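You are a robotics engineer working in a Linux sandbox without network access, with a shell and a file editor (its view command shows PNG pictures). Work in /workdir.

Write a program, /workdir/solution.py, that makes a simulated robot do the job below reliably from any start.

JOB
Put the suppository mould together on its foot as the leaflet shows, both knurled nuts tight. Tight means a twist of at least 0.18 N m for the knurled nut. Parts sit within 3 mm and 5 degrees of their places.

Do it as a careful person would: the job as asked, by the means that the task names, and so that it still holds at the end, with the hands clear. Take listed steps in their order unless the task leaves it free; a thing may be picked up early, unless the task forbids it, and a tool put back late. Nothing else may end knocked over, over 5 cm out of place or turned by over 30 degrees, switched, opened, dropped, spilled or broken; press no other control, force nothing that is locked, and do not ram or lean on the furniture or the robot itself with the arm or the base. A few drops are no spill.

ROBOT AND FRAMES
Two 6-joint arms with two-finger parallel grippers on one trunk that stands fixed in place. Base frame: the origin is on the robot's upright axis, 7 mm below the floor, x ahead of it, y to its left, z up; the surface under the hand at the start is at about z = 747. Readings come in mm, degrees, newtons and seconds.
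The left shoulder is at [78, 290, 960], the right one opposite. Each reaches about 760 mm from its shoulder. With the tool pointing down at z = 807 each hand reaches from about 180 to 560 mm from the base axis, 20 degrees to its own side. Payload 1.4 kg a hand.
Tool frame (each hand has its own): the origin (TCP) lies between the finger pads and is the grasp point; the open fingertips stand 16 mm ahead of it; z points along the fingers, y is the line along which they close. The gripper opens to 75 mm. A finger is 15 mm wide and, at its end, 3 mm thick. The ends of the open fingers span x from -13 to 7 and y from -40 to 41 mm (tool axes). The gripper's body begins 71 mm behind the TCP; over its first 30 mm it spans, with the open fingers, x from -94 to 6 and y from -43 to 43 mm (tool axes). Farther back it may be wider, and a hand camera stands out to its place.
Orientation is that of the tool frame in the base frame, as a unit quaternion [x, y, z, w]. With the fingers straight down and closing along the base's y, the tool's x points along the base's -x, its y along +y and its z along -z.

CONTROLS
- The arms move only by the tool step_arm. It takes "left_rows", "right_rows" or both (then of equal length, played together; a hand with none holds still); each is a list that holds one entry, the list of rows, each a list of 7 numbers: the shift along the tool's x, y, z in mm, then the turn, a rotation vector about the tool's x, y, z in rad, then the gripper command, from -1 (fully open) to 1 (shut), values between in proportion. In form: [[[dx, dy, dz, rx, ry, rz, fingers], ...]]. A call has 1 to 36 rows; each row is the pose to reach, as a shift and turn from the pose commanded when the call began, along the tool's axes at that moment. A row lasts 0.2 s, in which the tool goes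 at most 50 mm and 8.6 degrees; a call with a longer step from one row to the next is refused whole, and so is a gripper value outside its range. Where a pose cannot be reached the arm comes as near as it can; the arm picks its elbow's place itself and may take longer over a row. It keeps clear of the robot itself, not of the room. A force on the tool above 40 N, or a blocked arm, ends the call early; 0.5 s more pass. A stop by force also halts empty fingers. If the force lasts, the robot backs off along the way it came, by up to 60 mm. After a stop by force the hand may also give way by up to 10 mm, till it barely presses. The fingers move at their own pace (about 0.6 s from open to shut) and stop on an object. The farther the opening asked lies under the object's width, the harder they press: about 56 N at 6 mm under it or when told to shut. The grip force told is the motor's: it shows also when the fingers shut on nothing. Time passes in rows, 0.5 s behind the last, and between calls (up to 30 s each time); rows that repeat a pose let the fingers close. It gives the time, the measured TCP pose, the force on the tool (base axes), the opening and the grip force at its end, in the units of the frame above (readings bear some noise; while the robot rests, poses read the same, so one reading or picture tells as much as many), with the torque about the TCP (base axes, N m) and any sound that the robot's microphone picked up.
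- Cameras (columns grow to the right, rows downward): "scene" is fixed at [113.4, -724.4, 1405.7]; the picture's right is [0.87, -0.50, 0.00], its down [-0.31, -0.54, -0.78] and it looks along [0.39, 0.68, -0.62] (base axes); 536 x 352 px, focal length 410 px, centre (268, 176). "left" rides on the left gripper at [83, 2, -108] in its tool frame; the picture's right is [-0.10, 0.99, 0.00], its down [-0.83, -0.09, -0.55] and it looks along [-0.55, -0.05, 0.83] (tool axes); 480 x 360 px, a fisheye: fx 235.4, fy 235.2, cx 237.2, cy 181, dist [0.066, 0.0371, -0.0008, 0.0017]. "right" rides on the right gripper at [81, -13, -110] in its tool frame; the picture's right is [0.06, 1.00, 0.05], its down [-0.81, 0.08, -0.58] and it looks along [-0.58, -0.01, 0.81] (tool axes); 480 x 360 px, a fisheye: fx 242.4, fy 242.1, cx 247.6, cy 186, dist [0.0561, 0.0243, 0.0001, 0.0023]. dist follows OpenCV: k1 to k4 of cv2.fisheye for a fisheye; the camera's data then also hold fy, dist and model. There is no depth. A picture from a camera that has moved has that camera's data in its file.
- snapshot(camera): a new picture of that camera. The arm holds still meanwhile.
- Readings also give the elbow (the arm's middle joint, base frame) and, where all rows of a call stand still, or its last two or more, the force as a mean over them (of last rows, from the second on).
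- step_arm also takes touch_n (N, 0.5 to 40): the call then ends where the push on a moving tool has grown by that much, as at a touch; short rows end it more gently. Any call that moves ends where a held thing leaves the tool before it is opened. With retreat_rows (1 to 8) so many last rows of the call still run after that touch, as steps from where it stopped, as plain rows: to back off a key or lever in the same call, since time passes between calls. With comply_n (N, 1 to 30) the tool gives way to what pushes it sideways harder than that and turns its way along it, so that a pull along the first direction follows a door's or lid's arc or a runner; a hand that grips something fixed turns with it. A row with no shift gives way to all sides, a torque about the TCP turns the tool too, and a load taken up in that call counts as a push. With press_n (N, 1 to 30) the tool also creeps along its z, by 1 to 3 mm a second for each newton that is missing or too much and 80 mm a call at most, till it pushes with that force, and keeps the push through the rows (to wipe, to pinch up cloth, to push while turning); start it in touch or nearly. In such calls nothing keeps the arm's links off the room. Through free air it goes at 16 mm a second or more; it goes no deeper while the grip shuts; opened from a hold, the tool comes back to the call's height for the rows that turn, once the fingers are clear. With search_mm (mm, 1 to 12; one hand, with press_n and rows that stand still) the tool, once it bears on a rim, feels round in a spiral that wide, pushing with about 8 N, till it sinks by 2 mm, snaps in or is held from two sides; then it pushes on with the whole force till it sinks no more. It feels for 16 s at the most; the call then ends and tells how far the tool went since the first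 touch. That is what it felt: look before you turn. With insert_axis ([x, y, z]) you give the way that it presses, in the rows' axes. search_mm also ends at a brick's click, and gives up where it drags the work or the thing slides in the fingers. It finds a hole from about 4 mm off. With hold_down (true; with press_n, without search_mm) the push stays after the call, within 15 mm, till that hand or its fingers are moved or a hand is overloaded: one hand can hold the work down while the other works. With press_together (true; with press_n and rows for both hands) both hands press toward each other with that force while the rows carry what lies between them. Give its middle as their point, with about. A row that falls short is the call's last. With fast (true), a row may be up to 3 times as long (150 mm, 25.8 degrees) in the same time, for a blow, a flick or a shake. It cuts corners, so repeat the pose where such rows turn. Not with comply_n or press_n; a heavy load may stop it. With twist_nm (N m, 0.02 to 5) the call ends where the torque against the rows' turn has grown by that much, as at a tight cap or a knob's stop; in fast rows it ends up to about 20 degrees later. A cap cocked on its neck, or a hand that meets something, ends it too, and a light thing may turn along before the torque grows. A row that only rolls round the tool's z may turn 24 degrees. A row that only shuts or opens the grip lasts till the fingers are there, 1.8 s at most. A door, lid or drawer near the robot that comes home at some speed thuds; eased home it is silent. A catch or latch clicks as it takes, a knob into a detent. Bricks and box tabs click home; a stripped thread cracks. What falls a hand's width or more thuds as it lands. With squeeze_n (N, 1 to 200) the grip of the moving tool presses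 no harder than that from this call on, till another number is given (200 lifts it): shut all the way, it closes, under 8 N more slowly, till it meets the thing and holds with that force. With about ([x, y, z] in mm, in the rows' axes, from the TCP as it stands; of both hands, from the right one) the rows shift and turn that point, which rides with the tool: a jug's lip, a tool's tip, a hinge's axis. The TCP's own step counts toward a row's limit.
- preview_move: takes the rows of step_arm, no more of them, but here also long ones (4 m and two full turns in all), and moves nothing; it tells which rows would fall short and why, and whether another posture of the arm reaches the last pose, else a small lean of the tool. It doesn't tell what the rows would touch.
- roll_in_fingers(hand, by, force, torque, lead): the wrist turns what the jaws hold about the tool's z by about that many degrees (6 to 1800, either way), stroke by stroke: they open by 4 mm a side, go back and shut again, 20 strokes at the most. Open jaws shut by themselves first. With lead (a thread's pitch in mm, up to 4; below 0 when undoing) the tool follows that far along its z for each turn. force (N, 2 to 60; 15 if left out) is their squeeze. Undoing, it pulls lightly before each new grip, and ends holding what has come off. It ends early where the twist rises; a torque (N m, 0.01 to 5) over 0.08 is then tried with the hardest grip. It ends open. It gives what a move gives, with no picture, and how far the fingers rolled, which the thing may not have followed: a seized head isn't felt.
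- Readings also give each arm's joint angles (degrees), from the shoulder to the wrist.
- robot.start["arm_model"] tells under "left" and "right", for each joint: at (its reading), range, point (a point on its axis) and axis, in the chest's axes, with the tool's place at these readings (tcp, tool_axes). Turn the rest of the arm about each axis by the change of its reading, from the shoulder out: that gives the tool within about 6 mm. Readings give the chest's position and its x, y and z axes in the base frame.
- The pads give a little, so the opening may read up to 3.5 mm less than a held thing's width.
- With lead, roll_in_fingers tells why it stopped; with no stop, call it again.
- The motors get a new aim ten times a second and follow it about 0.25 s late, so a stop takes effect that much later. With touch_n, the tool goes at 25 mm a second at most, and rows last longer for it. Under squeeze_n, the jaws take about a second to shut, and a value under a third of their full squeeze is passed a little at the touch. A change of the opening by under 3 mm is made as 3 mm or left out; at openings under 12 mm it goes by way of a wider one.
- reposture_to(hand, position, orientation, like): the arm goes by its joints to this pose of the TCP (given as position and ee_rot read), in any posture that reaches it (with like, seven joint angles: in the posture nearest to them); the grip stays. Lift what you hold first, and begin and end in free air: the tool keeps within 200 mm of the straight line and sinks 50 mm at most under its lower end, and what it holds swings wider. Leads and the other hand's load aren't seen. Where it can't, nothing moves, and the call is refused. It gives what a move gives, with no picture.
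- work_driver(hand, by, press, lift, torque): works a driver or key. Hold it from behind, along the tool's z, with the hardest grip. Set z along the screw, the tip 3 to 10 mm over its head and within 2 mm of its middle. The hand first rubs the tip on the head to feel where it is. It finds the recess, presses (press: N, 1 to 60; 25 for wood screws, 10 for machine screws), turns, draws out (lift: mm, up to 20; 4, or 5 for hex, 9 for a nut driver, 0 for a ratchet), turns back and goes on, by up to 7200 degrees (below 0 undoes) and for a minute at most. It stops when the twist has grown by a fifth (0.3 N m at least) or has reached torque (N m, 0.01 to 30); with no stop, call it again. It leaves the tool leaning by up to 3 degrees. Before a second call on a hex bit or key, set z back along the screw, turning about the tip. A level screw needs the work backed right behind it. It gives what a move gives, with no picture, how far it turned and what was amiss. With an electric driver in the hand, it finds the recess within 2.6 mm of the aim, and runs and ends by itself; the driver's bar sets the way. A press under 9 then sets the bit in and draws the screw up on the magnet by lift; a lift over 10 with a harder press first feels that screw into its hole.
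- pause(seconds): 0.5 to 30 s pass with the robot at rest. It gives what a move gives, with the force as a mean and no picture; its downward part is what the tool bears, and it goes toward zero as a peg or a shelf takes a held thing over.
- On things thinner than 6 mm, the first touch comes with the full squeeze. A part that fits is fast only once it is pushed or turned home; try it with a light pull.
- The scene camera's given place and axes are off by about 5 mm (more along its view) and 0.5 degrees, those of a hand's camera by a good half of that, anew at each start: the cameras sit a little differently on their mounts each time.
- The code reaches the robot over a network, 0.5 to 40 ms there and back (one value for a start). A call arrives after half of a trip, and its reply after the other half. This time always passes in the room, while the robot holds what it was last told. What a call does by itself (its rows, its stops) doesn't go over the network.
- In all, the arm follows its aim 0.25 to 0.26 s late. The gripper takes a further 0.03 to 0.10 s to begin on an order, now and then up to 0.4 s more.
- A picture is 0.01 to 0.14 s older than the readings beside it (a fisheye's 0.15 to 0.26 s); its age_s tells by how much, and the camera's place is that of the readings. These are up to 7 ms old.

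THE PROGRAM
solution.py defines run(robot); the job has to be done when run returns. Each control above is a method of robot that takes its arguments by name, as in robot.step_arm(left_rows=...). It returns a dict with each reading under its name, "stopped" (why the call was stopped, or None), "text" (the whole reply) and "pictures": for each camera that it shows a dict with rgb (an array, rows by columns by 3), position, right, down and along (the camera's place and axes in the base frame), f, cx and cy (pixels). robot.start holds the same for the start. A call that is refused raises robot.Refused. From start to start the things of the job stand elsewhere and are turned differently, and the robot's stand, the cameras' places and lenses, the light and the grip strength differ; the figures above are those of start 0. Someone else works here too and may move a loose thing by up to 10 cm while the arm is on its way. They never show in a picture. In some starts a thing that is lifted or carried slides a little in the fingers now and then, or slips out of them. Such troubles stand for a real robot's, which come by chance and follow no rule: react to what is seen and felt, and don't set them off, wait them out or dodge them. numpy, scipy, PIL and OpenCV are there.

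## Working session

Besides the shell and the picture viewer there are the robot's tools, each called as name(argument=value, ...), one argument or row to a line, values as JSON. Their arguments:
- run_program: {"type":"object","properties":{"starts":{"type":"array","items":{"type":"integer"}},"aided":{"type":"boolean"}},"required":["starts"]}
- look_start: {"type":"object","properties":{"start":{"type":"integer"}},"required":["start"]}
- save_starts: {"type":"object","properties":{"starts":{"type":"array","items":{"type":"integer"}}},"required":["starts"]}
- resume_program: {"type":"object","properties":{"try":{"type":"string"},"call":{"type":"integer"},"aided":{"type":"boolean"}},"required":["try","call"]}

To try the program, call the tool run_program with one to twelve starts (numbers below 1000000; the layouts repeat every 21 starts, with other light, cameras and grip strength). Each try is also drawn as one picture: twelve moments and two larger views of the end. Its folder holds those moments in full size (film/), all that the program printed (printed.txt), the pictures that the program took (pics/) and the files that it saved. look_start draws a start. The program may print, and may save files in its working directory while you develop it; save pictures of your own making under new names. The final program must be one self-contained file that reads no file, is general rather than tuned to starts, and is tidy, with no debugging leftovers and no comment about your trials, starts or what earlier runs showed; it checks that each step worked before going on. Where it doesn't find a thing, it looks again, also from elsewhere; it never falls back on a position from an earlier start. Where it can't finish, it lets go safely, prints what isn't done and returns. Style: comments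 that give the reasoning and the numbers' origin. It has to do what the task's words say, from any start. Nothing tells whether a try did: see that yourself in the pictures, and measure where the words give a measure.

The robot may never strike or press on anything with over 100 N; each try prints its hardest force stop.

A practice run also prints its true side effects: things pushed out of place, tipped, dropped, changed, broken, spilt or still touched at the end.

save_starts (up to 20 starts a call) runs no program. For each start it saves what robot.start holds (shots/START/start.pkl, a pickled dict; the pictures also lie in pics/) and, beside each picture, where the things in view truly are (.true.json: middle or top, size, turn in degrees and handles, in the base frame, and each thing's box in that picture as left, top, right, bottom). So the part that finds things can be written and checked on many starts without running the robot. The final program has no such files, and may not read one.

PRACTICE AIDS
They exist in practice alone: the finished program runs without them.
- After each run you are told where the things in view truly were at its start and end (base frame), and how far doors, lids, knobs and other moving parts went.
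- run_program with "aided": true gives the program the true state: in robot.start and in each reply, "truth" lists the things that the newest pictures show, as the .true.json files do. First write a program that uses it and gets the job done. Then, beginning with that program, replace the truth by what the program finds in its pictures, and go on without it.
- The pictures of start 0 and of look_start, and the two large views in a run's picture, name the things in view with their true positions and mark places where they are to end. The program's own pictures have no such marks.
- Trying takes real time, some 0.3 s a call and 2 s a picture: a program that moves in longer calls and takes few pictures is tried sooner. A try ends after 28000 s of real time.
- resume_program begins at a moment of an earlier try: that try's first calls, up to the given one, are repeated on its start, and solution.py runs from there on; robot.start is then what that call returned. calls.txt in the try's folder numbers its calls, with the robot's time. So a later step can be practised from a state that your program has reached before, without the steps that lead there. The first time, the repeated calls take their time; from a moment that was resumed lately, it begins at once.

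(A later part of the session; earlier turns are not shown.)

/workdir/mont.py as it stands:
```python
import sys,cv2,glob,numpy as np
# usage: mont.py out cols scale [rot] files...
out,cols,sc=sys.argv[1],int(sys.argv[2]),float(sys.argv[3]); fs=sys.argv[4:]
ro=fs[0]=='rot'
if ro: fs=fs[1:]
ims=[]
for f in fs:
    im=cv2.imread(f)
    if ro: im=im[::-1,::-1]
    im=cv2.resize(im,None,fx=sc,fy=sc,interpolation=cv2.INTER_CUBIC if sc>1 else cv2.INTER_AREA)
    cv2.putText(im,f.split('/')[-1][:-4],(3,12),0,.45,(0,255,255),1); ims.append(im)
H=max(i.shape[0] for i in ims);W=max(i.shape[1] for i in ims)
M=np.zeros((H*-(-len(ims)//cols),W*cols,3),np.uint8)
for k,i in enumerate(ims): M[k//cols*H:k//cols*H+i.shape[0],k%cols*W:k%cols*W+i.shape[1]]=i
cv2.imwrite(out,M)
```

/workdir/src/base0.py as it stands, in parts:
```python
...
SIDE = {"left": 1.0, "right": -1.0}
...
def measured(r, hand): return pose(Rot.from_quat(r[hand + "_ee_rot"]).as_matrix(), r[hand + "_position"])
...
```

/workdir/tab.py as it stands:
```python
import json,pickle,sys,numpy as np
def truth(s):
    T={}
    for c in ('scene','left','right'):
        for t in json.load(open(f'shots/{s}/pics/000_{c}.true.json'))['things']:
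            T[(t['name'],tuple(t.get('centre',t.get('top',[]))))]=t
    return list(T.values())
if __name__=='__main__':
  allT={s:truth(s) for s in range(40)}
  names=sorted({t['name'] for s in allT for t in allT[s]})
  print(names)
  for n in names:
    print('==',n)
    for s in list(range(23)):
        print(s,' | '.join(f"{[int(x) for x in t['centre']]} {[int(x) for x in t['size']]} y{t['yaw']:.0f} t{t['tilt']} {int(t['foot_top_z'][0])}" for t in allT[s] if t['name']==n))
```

run_program(
  starts=[0,8,4,2,14,7],
  aided=true,
)

```text
start 0: the program ran to its end; ended at 315 s after 159 calls; force stops 0; side effects: none; picture: runs/008_start0/film.png
truly, at the start (base frame, mm): tip plate middle [477.0, 156.0, 754.0], turned 107.0 degrees; barrel plate middle [678.0, -182.0, 756.0], turned -92.0 degrees; pouring frame middle [639.0, 132.0, 752.0], turned 96.0 degrees; guide pin middle [470.0, -330.0, 753.0], turned 166.0 degrees; guide pin middle [399.0, -88.0, 753.0], turned -11.0 degrees; dust lid middle [444.0, -413.0, 759.0], turned 111.0 degrees; knurled nut middle [439.0, -177.0, 761.0], turned 52.0 degrees; knurled nut middle [440.0, 31.0, 761.0], turned 170.0 degrees; pin block middle [496.0, -13.0, 763.0], turned -136.0 degrees; mould foot middle [574.0, -147.0, 779.0], turned -100.0 degrees
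truly, at the end (base frame, mm): tip plate middle [477.0, 156.0, 754.0], turned 107.0 degrees; barrel plate middle [678.0, -182.0, 756.0], turned -92.0 degrees; pouring frame middle [639.0, 132.0, 752.0], turned 96.0 degrees; guide pin middle [470.0, -330.0, 753.0], turned 166.0 degrees; guide pin middle [399.0, -88.0, 753.0], turned -11.0 degrees; dust lid middle [444.0, -413.0, 759.0], turned 111.0 degrees; knurled nut middle [439.0, -177.0, 761.0], turned 52.0 degrees; knurled nut middle [440.0, 31.0, 761.0], turned 170.0 degrees

start 8: the program ran to its end; ended at 310 s after 159 calls; force stops 0; side effects: none; picture: runs/008_start8/film.png
truly, at the start (base frame, mm): tip plate middle [475.0, 134.0, 740.0], turned 178.0 degrees; barrel plate middle [581.0, -443.0, 742.0], turned -63.0 degrees; pouring frame middle [654.0, 65.0, 738.0], turned -89.0 degrees; guide pin middle [325.0, -26.0, 739.0], turned 133.0 degrees; guide pin middle [608.0, -287.0, 739.0], turned -67.0 degrees; dust lid middle [331.0, -315.0, 746.0], turned 158.0 degrees; knurled nut middle [399.0, -152.0, 748.0], turned 31.0 degrees; knurled nut middle [321.0, -81.0, 748.0], turned 129.0 degrees; pin block middle [411.0, 31.0, 750.0], turned -44.0 degrees; mould foot middle [522.0, -133.0, 768.0], turned -104.0 degrees
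truly, at the end (base frame, mm): tip plate middle [475.0, 134.0, 740.0], turned 178.0 degrees; barrel plate middle [581.0, -443.0, 742.0], turned -63.0 degrees; pouring frame middle [654.0, 65.0, 738.0], turned -89.0 degrees; guide pin middle [325.0, -26.0, 739.0], turned 133.0 degrees; guide pin middle [608.0, -287.0, 739.0], turned -67.0 degrees; dust lid middle [331.0, -315.0, 746.0], turned 158.0 degrees; knurled nut middle [399.0, -152.0, 748.0], turned 31.0 degrees; knurled nut middle [321.0, -81.0, 748.0], turned 129.0 degrees

start 4: the program ran to its end; ended at 363 s after 179 calls; force stops 0; side effects: none; picture: runs/008_start4/film.png
truly, at the start (base frame, mm): tip plate middle [353.0, 313.0, 749.0], turned -13.0 degrees; barrel plate middle [657.0, -100.0, 751.0], turned 76.0 degrees; pouring frame middle [568.0, 332.0, 747.0], turned -25.0 degrees; guide pin middle [457.0, -174.0, 748.0], turned 108.0 degrees; guide pin middle [331.0, 113.0, 748.0], turned 102.0 degrees; dust lid middle [489.0, -255.0, 755.0], turned -17.0 degrees; knurled nut middle [431.0, -75.0, 756.0], turned -172.0 degrees; knurled nut middle [518.0, -175.0, 756.0], turned 158.0 degrees; pin block middle [439.0, 86.0, 785.0], turned 104.0 degrees; mould foot middle [550.0, 93.0, 774.0], turned -90.0 degrees
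truly, at the end (base frame, mm): tip plate middle [353.0, 313.0, 749.0], turned -13.0 degrees; barrel plate middle [657.0, -100.0, 751.0], turned 76.0 degrees; pouring frame middle [568.0, 332.0, 747.0], turned -25.0 degrees; guide pin middle [457.0, -174.0, 748.0], turned 108.0 degrees; guide pin middle [331.0, 113.0, 748.0], turned 102.0 degrees; dust lid middle [489.0, -255.0, 755.0], turned -17.0 degrees; knurled nut middle [431.0, -75.0, 756.0], turned -172.0 degrees; knurled nut middle [579.0, -80.0, 755.0], turned -3.0 degrees; pin block middle [439.0, 86.0, 785.0], turned 104.0 degrees

start 2: the program ran to its end; ended at 349 s after 179 calls; force stops 0; side effects: none; picture: runs/008_start2/film.png
truly, at the start (base frame, mm): tip plate middle [352.0, 193.0, 742.0], turned -31.0 degrees; barrel plate middle [739.0, -303.0, 744.0], turned 105.0 degrees; pouring frame middle [599.0, 255.0, 740.0], turned -16.0 degrees; guide pin middle [396.0, -4.0, 741.0], turned -101.0 degrees; guide pin middle [513.0, -146.0, 741.0], turned 85.0 degrees; dust lid middle [434.0, -299.0, 748.0], turned 37.0 degrees; knurled nut middle [550.0, 144.0, 750.0], turned -104.0 degrees; knurled nut middle [406.0, -108.0, 750.0], turned -178.0 degrees; pin block middle [480.0, 56.0, 752.0], turned -33.0 degrees; mould foot middle [631.0, -48.0, 770.0], turned -80.0 degrees
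truly, at the end (base frame, mm): tip plate middle [352.0, 193.0, 742.0], turned -31.0 degrees; barrel plate middle [739.0, -303.0, 744.0], turned 105.0 degrees; pouring frame middle [599.0, 255.0, 740.0], turned -16.0 degrees; guide pin middle [396.0, -4.0, 741.0], turned -101.0 degrees; guide pin middle [513.0, -146.0, 741.0], turned 85.0 degrees; dust lid middle [434.0, -299.0, 748.0], turned 37.0 degrees; knurled nut middle [550.0, 144.0, 750.0], turned -104.0 degrees; knurled nut middle [406.0, -108.0, 750.0], turned -178.0 degrees

start 14: the program ran to its end; ended at 348 s after 179 calls; force stops 0; side effects: none; picture: runs/008_start14/film.png
truly, at the start (base frame, mm): tip plate middle [687.0, -373.0, 744.0], turned -91.0 degrees; barrel plate middle [316.0, 254.0, 746.0], turned -17.0 degrees; pouring frame middle [523.0, 347.0, 742.0], turned -159.0 degrees; guide pin middle [288.0, 3.0, 744.0], turned 35.0 degrees; guide pin middle [491.0, -229.0, 744.0], turned -38.0 degrees; dust lid middle [486.0, -351.0, 750.0], turned -44.0 degrees; knurled nut middle [469.0, -151.0, 752.0], turned -145.0 degrees; knurled nut middle [387.0, -215.0, 752.0], turned -132.0 degrees; pin block middle [447.0, 103.0, 755.0], turned -77.0 degrees; mould foot middle [567.0, -41.0, 772.0], turned -93.0 degrees
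truly, at the end (base frame, mm): tip plate middle [687.0, -373.0, 744.0], turned -91.0 degrees; barrel plate middle [316.0, 254.0, 746.0], turned -17.0 degrees; pouring frame middle [523.0, 347.0, 742.0], turned -159.0 degrees; guide pin middle [288.0, 3.0, 744.0], turned 35.0 degrees; guide pin middle [491.0, -229.0, 744.0], turned -38.0 degrees; dust lid middle [486.0, -351.0, 750.0], turned -44.0 degrees; knurled nut middle [469.0, -151.0, 752.0], turned -145.0 degrees; knurled nut middle [387.0, -215.0, 752.0], turned -132.0 degrees; pin block middle [447.0, 103.0, 755.0], turned -77.0 degrees

start 7: the program ran to its end; ended at 330 s after 179 calls; force stops 0; side effects: none; picture: runs/008_start7/film.png
truly, at the start (base frame, mm): tip plate middle [428.0, -321.0, 755.0], turned -167.0 degrees; barrel plate middle [402.0, 257.0, 757.0], turned -103.0 degrees; pouring frame middle [569.0, 304.0, 753.0], turned 122.0 degrees; guide pin middle [315.0, -61.0, 754.0], turned -46.0 degrees; guide pin middle [527.0, 225.0, 754.0], turned -134.0 degrees; dust lid middle [427.0, -246.0, 760.0], turned 169.0 degrees; knurled nut middle [601.0, -238.0, 762.0], turned 93.0 degrees; knurled nut middle [459.0, -101.0, 762.0], turned 151.0 degrees; pin block middle [495.0, 85.0, 770.0], turned -111.0 degrees; mould foot middle [569.0, 5.0, 781.0], turned -107.0 degrees
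truly, at the end (base frame, mm): tip plate middle [428.0, -321.0, 755.0], turned -167.0 degrees; barrel plate middle [402.0, 257.0, 757.0], turned -103.0 degrees; pouring frame middle [569.0, 304.0, 753.0], turned 122.0 degrees; guide pin middle [315.0, -61.0, 754.0], turned -46.0 degrees; guide pin middle [527.0, 225.0, 754.0], turned -134.0 degrees; dust lid middle [427.0, -246.0, 760.0], turned 169.0 degrees; knurled nut middle [601.0, -238.0, 762.0], turned 93.0 degrees; knurled nut middle [459.0, -101.0, 762.0], turned 151.0 degrees
```

```bash
cd /workdir; F=($(ls runs/008_start8/pics/*t.png)); echo ${#F[@]}; python3 mont.py v/a.png 5 0.8 rot ${F[@]:2:30}
```

```text
46
```

View /workdir/v/a.png

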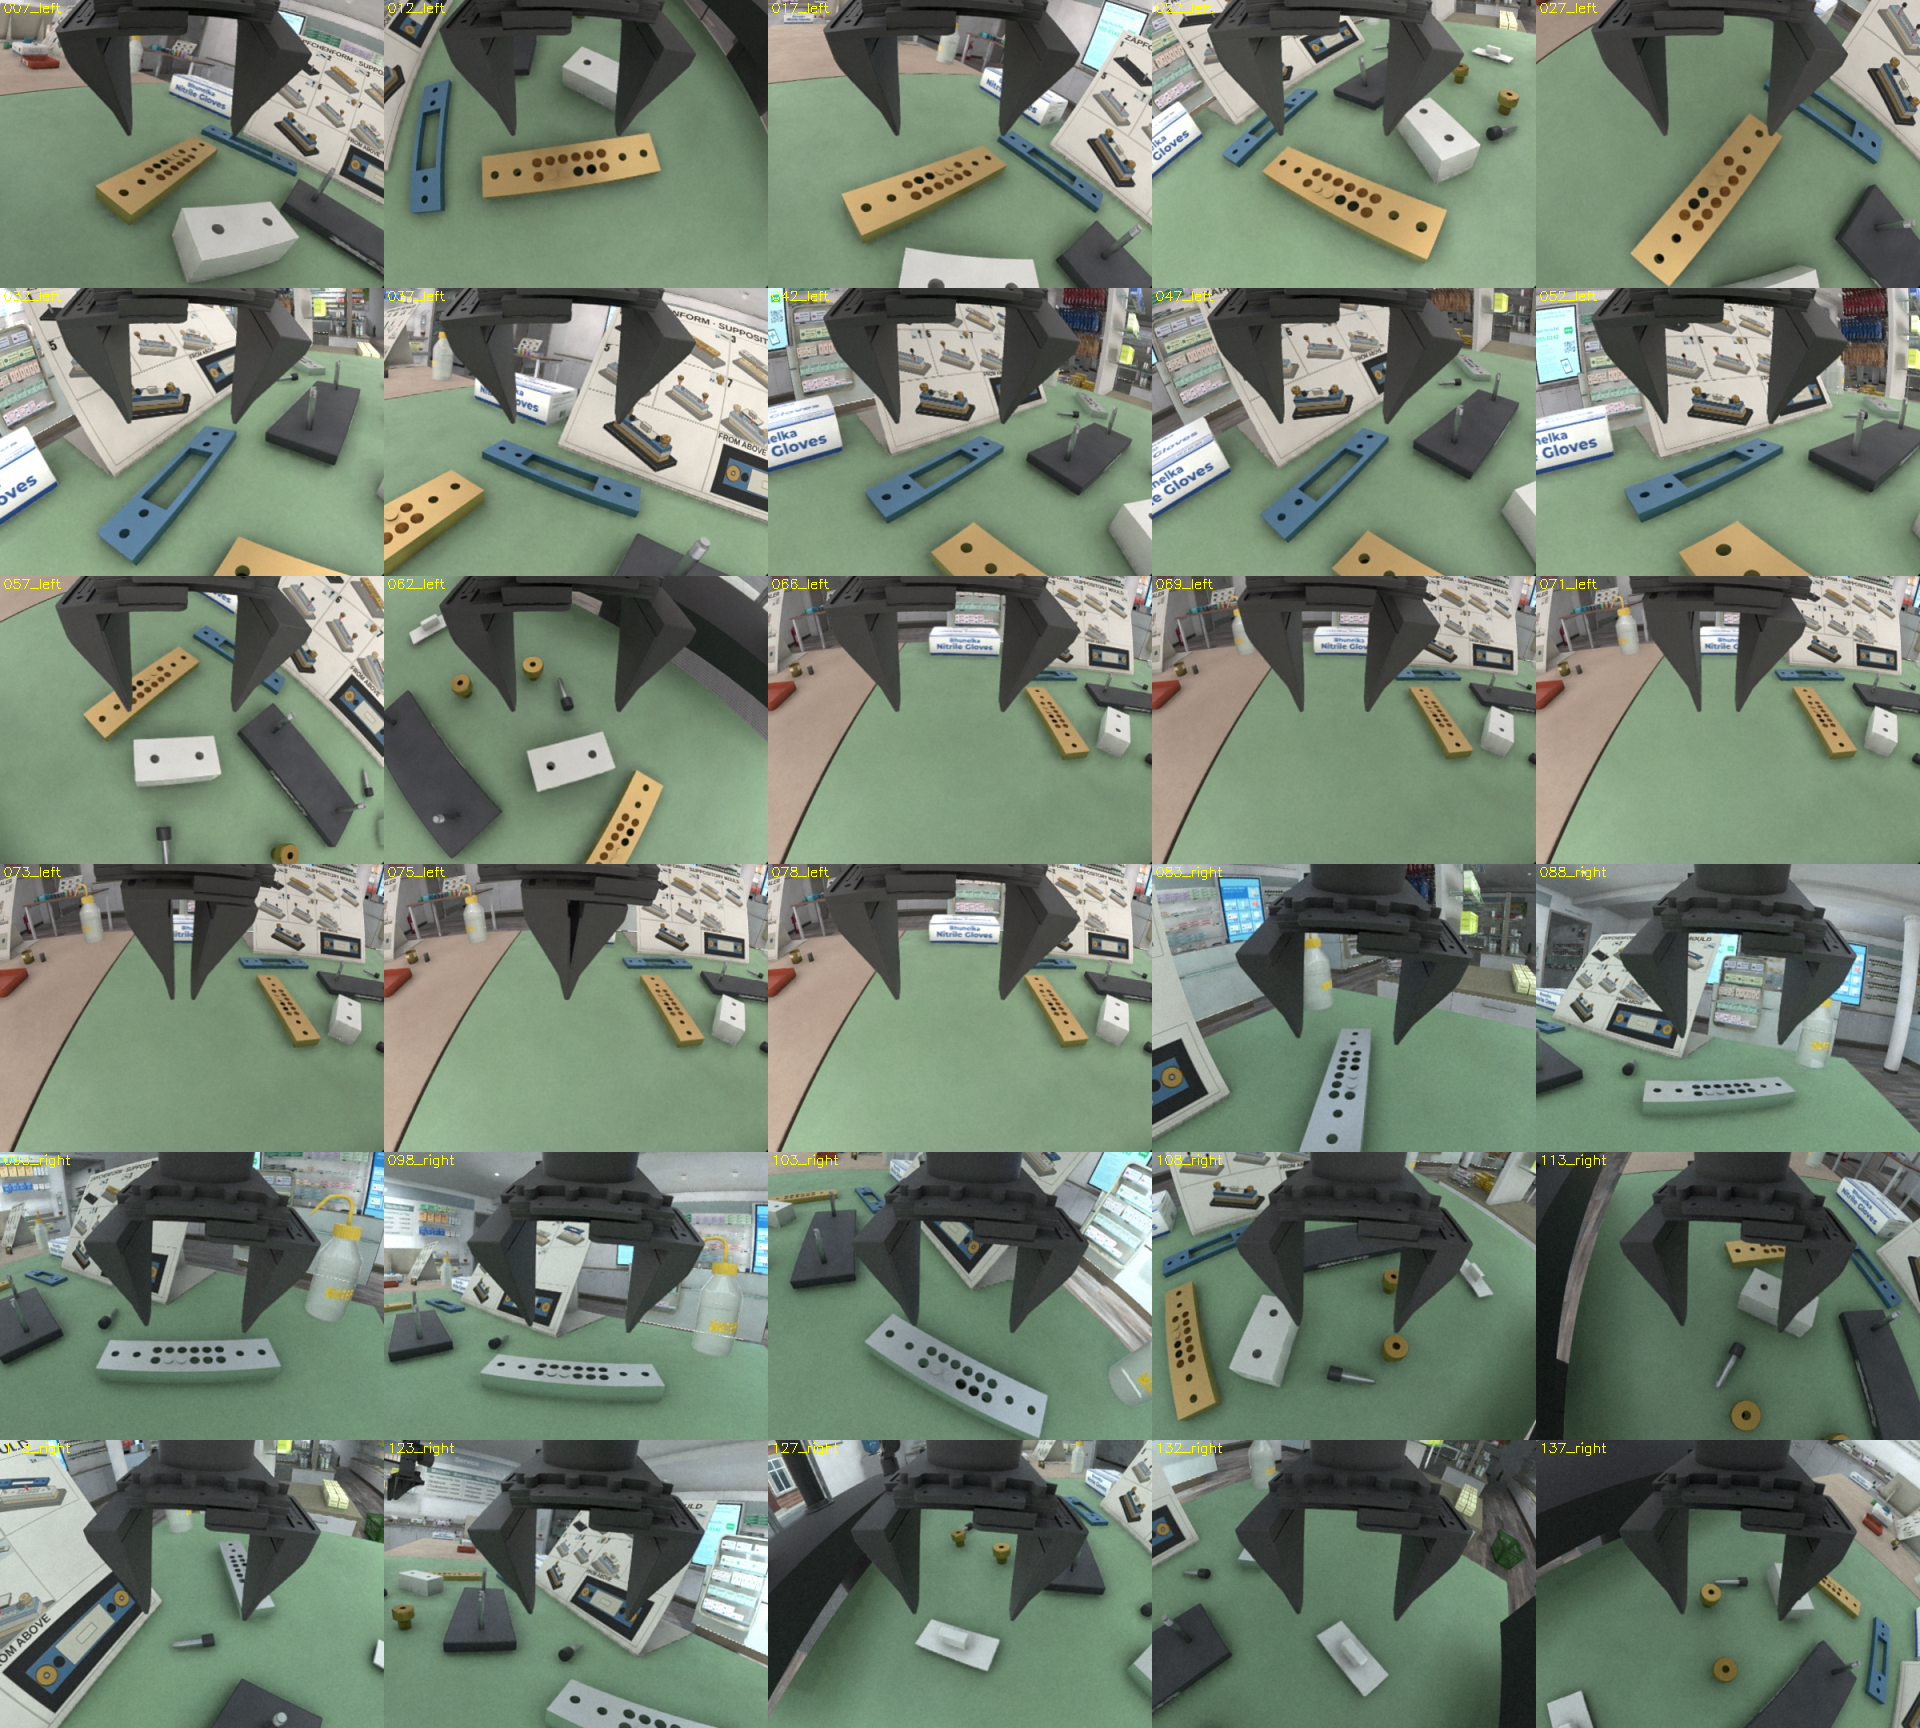

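```bash
cd /workdir; cat > crop.py <<'E'
import sys,cv2,numpy as np
def crops(items,out,cols,size=400):
    ims=[]
    for f,x,y,r in items:
        im=cv2.imread(f)[::-1,::-1] if isinstance(f,str) else f
        k=size/(2*r); M=np.array([[k,0,size/2-k*x],[0,k,size/2-k*y]])
        ims.append(cv2.warpAffine(np.ascontiguousarray(im),M,(size,size),flags=cv2.INTER_CUBIC))
    while len(ims)%cols: ims.append(ims[0]*0)
    cv2.imwrite(out,np.vstack([np.hstack(ims[i:i+cols]) for i in range(0,len(ims),cols)]))
E
python3 -c "
from crop import *
P='runs/008_start8/pics/';Q='runs/005_start0/pics/'
crops([(Q+'003_right.png',254,190,45),(Q+'003_right.png',340,195,45),(P+'022_left.png',250,245,50),(P+'103_right.png',235,270,50),
(P+'113_right.png',243,265,35),(P+'123_right.png',25,215,25),(P+'127_right.png',237,255,60),(P+'022_left.png',430,95,50),
(P+'037_left.png',385,325,35),(P+'123_right.png',125,195,40),(P+'108_right.png',250,278,35),(P+'027_left.png',160,310,40)],'v/a.png',4)"
```

```text
(no output)
```

View /workdir/v/a.png

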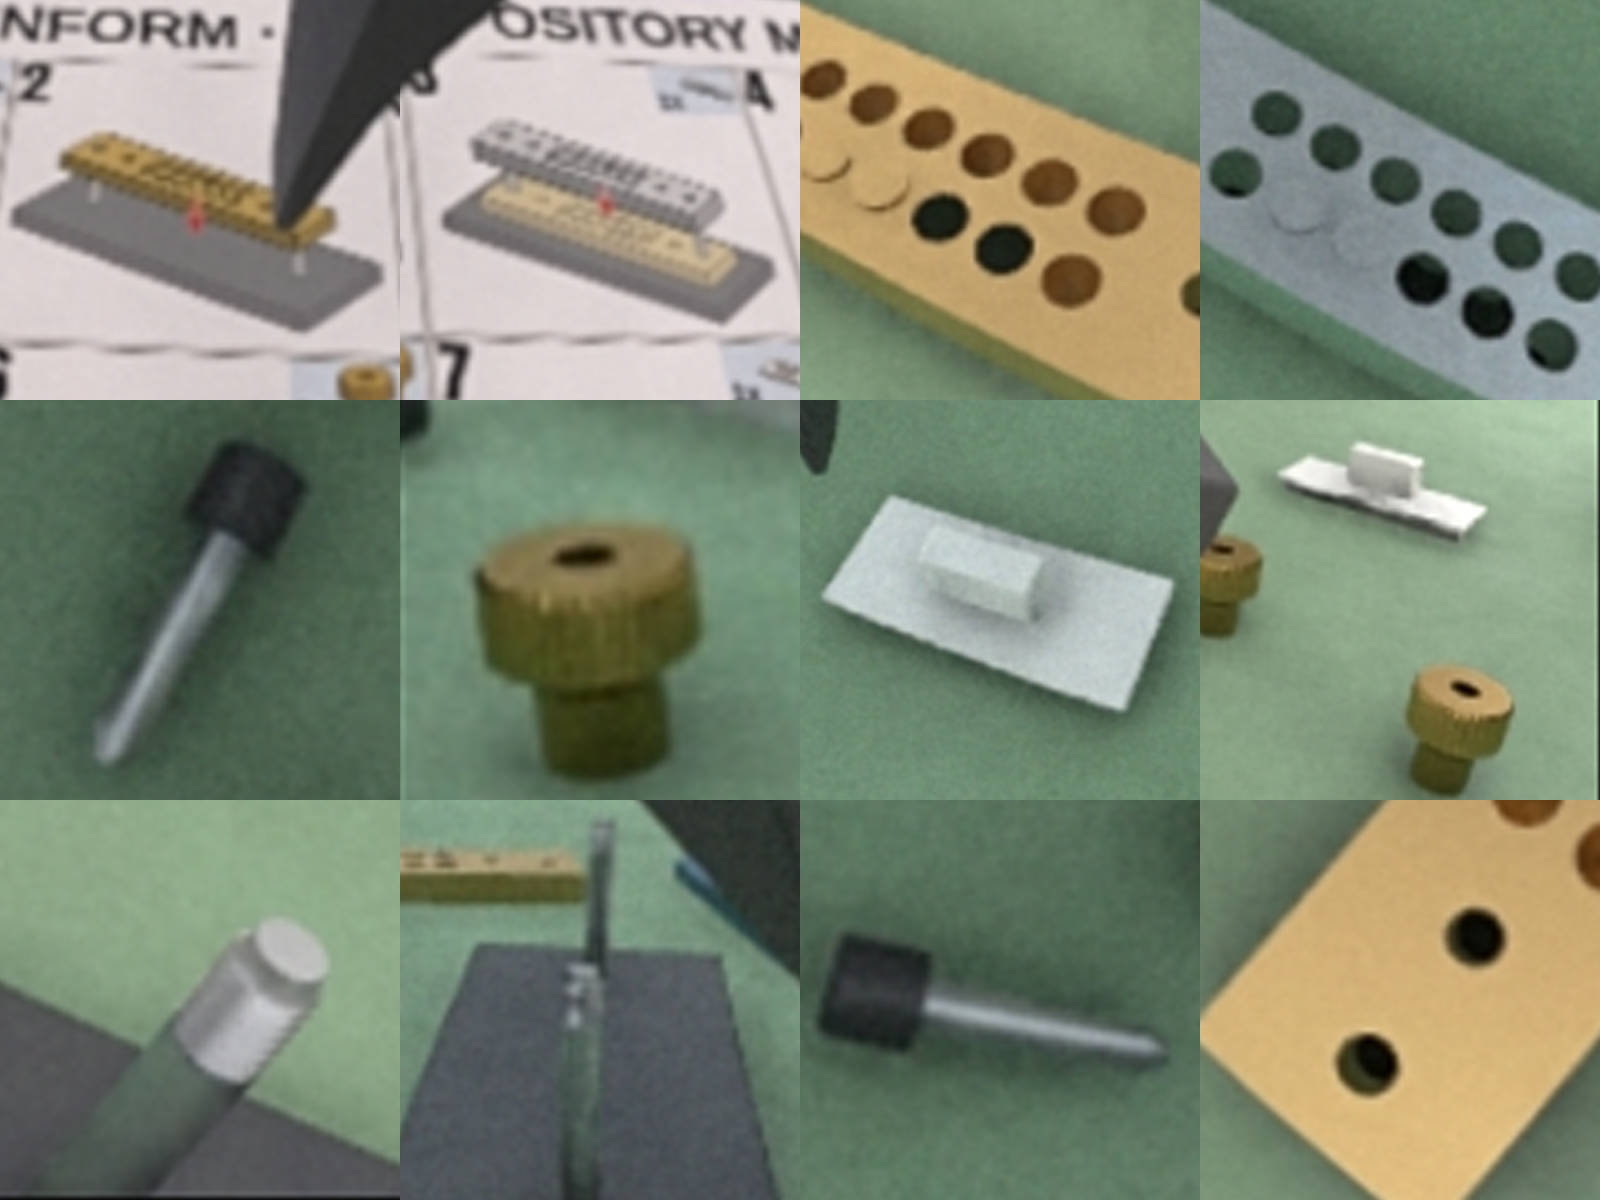

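```bash
cd /workdir
cat > t2.py <<'E'
import sys,glob; sys.path.insert(0,'src')
from base0 import *
def proj(p,P):
    C=np.c_[p['right'],p['down'],p['along']]; X=(P-p['position'])@C
    r=np.hypot(X[...,0],X[...,1])+1e-9; th=np.arctan2(r,X[...,2]); k=p['dist']
    d=th*(1+k[0]*th**2+k[1]*th**4+k[2]*th**6+k[3]*th**8)/r
    return np.stack([p['cx']+p['f']*X[...,0]*d,p['cy']+p['fy']*X[...,1]*d],-1).astype(np.float32)
acc=[0,0,0];n=0
for s in range(40):
    d=pickle.load(open(f'shots/{s}/start.pkl','rb'))
    for h in SIDE:
        T=measured(d,h);p=d['pictures'][h];n+=1
        a,z=np.meshgrid(np.arange(-80,20,.25),np.arange(-100,30,.25))
        a2,z2=np.meshgrid(np.arange(-90,90,.25),np.arange(-100,30,.25))
        for k,P in enumerate([np.stack([a,a*0+37.5,z],-1),np.stack([a,a*0-37.5,z],-1),np.stack([a2*0+5,a2,z2],-1)]):
            uv=proj(p,P@T[:3,:3].T+T[:3,3])
            acc[k]=acc[k]+cv2.remap(p['rgb'],uv,None,cv2.INTER_LINEAR).astype(float)
out=[]
for k,a in enumerate(acc):
    a=np.clip(a/n*1.8,0,255).astype(np.uint8)[...,::-1].copy()
    a[::40,::4]=255;a[::4,::40]=255;a[400]=(0,0,255);a[:,320 if k<2 else 360]=(0,0,255);out.append(a)
cv2.imwrite('v/a.png',np.hstack(out))
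E
python3 t2.py; P=runs/008_start8/pics; python3 mont.py v/b.png 2 1.9 $P/062_left.png $P/132_right.png
```

```text
(no output)
```

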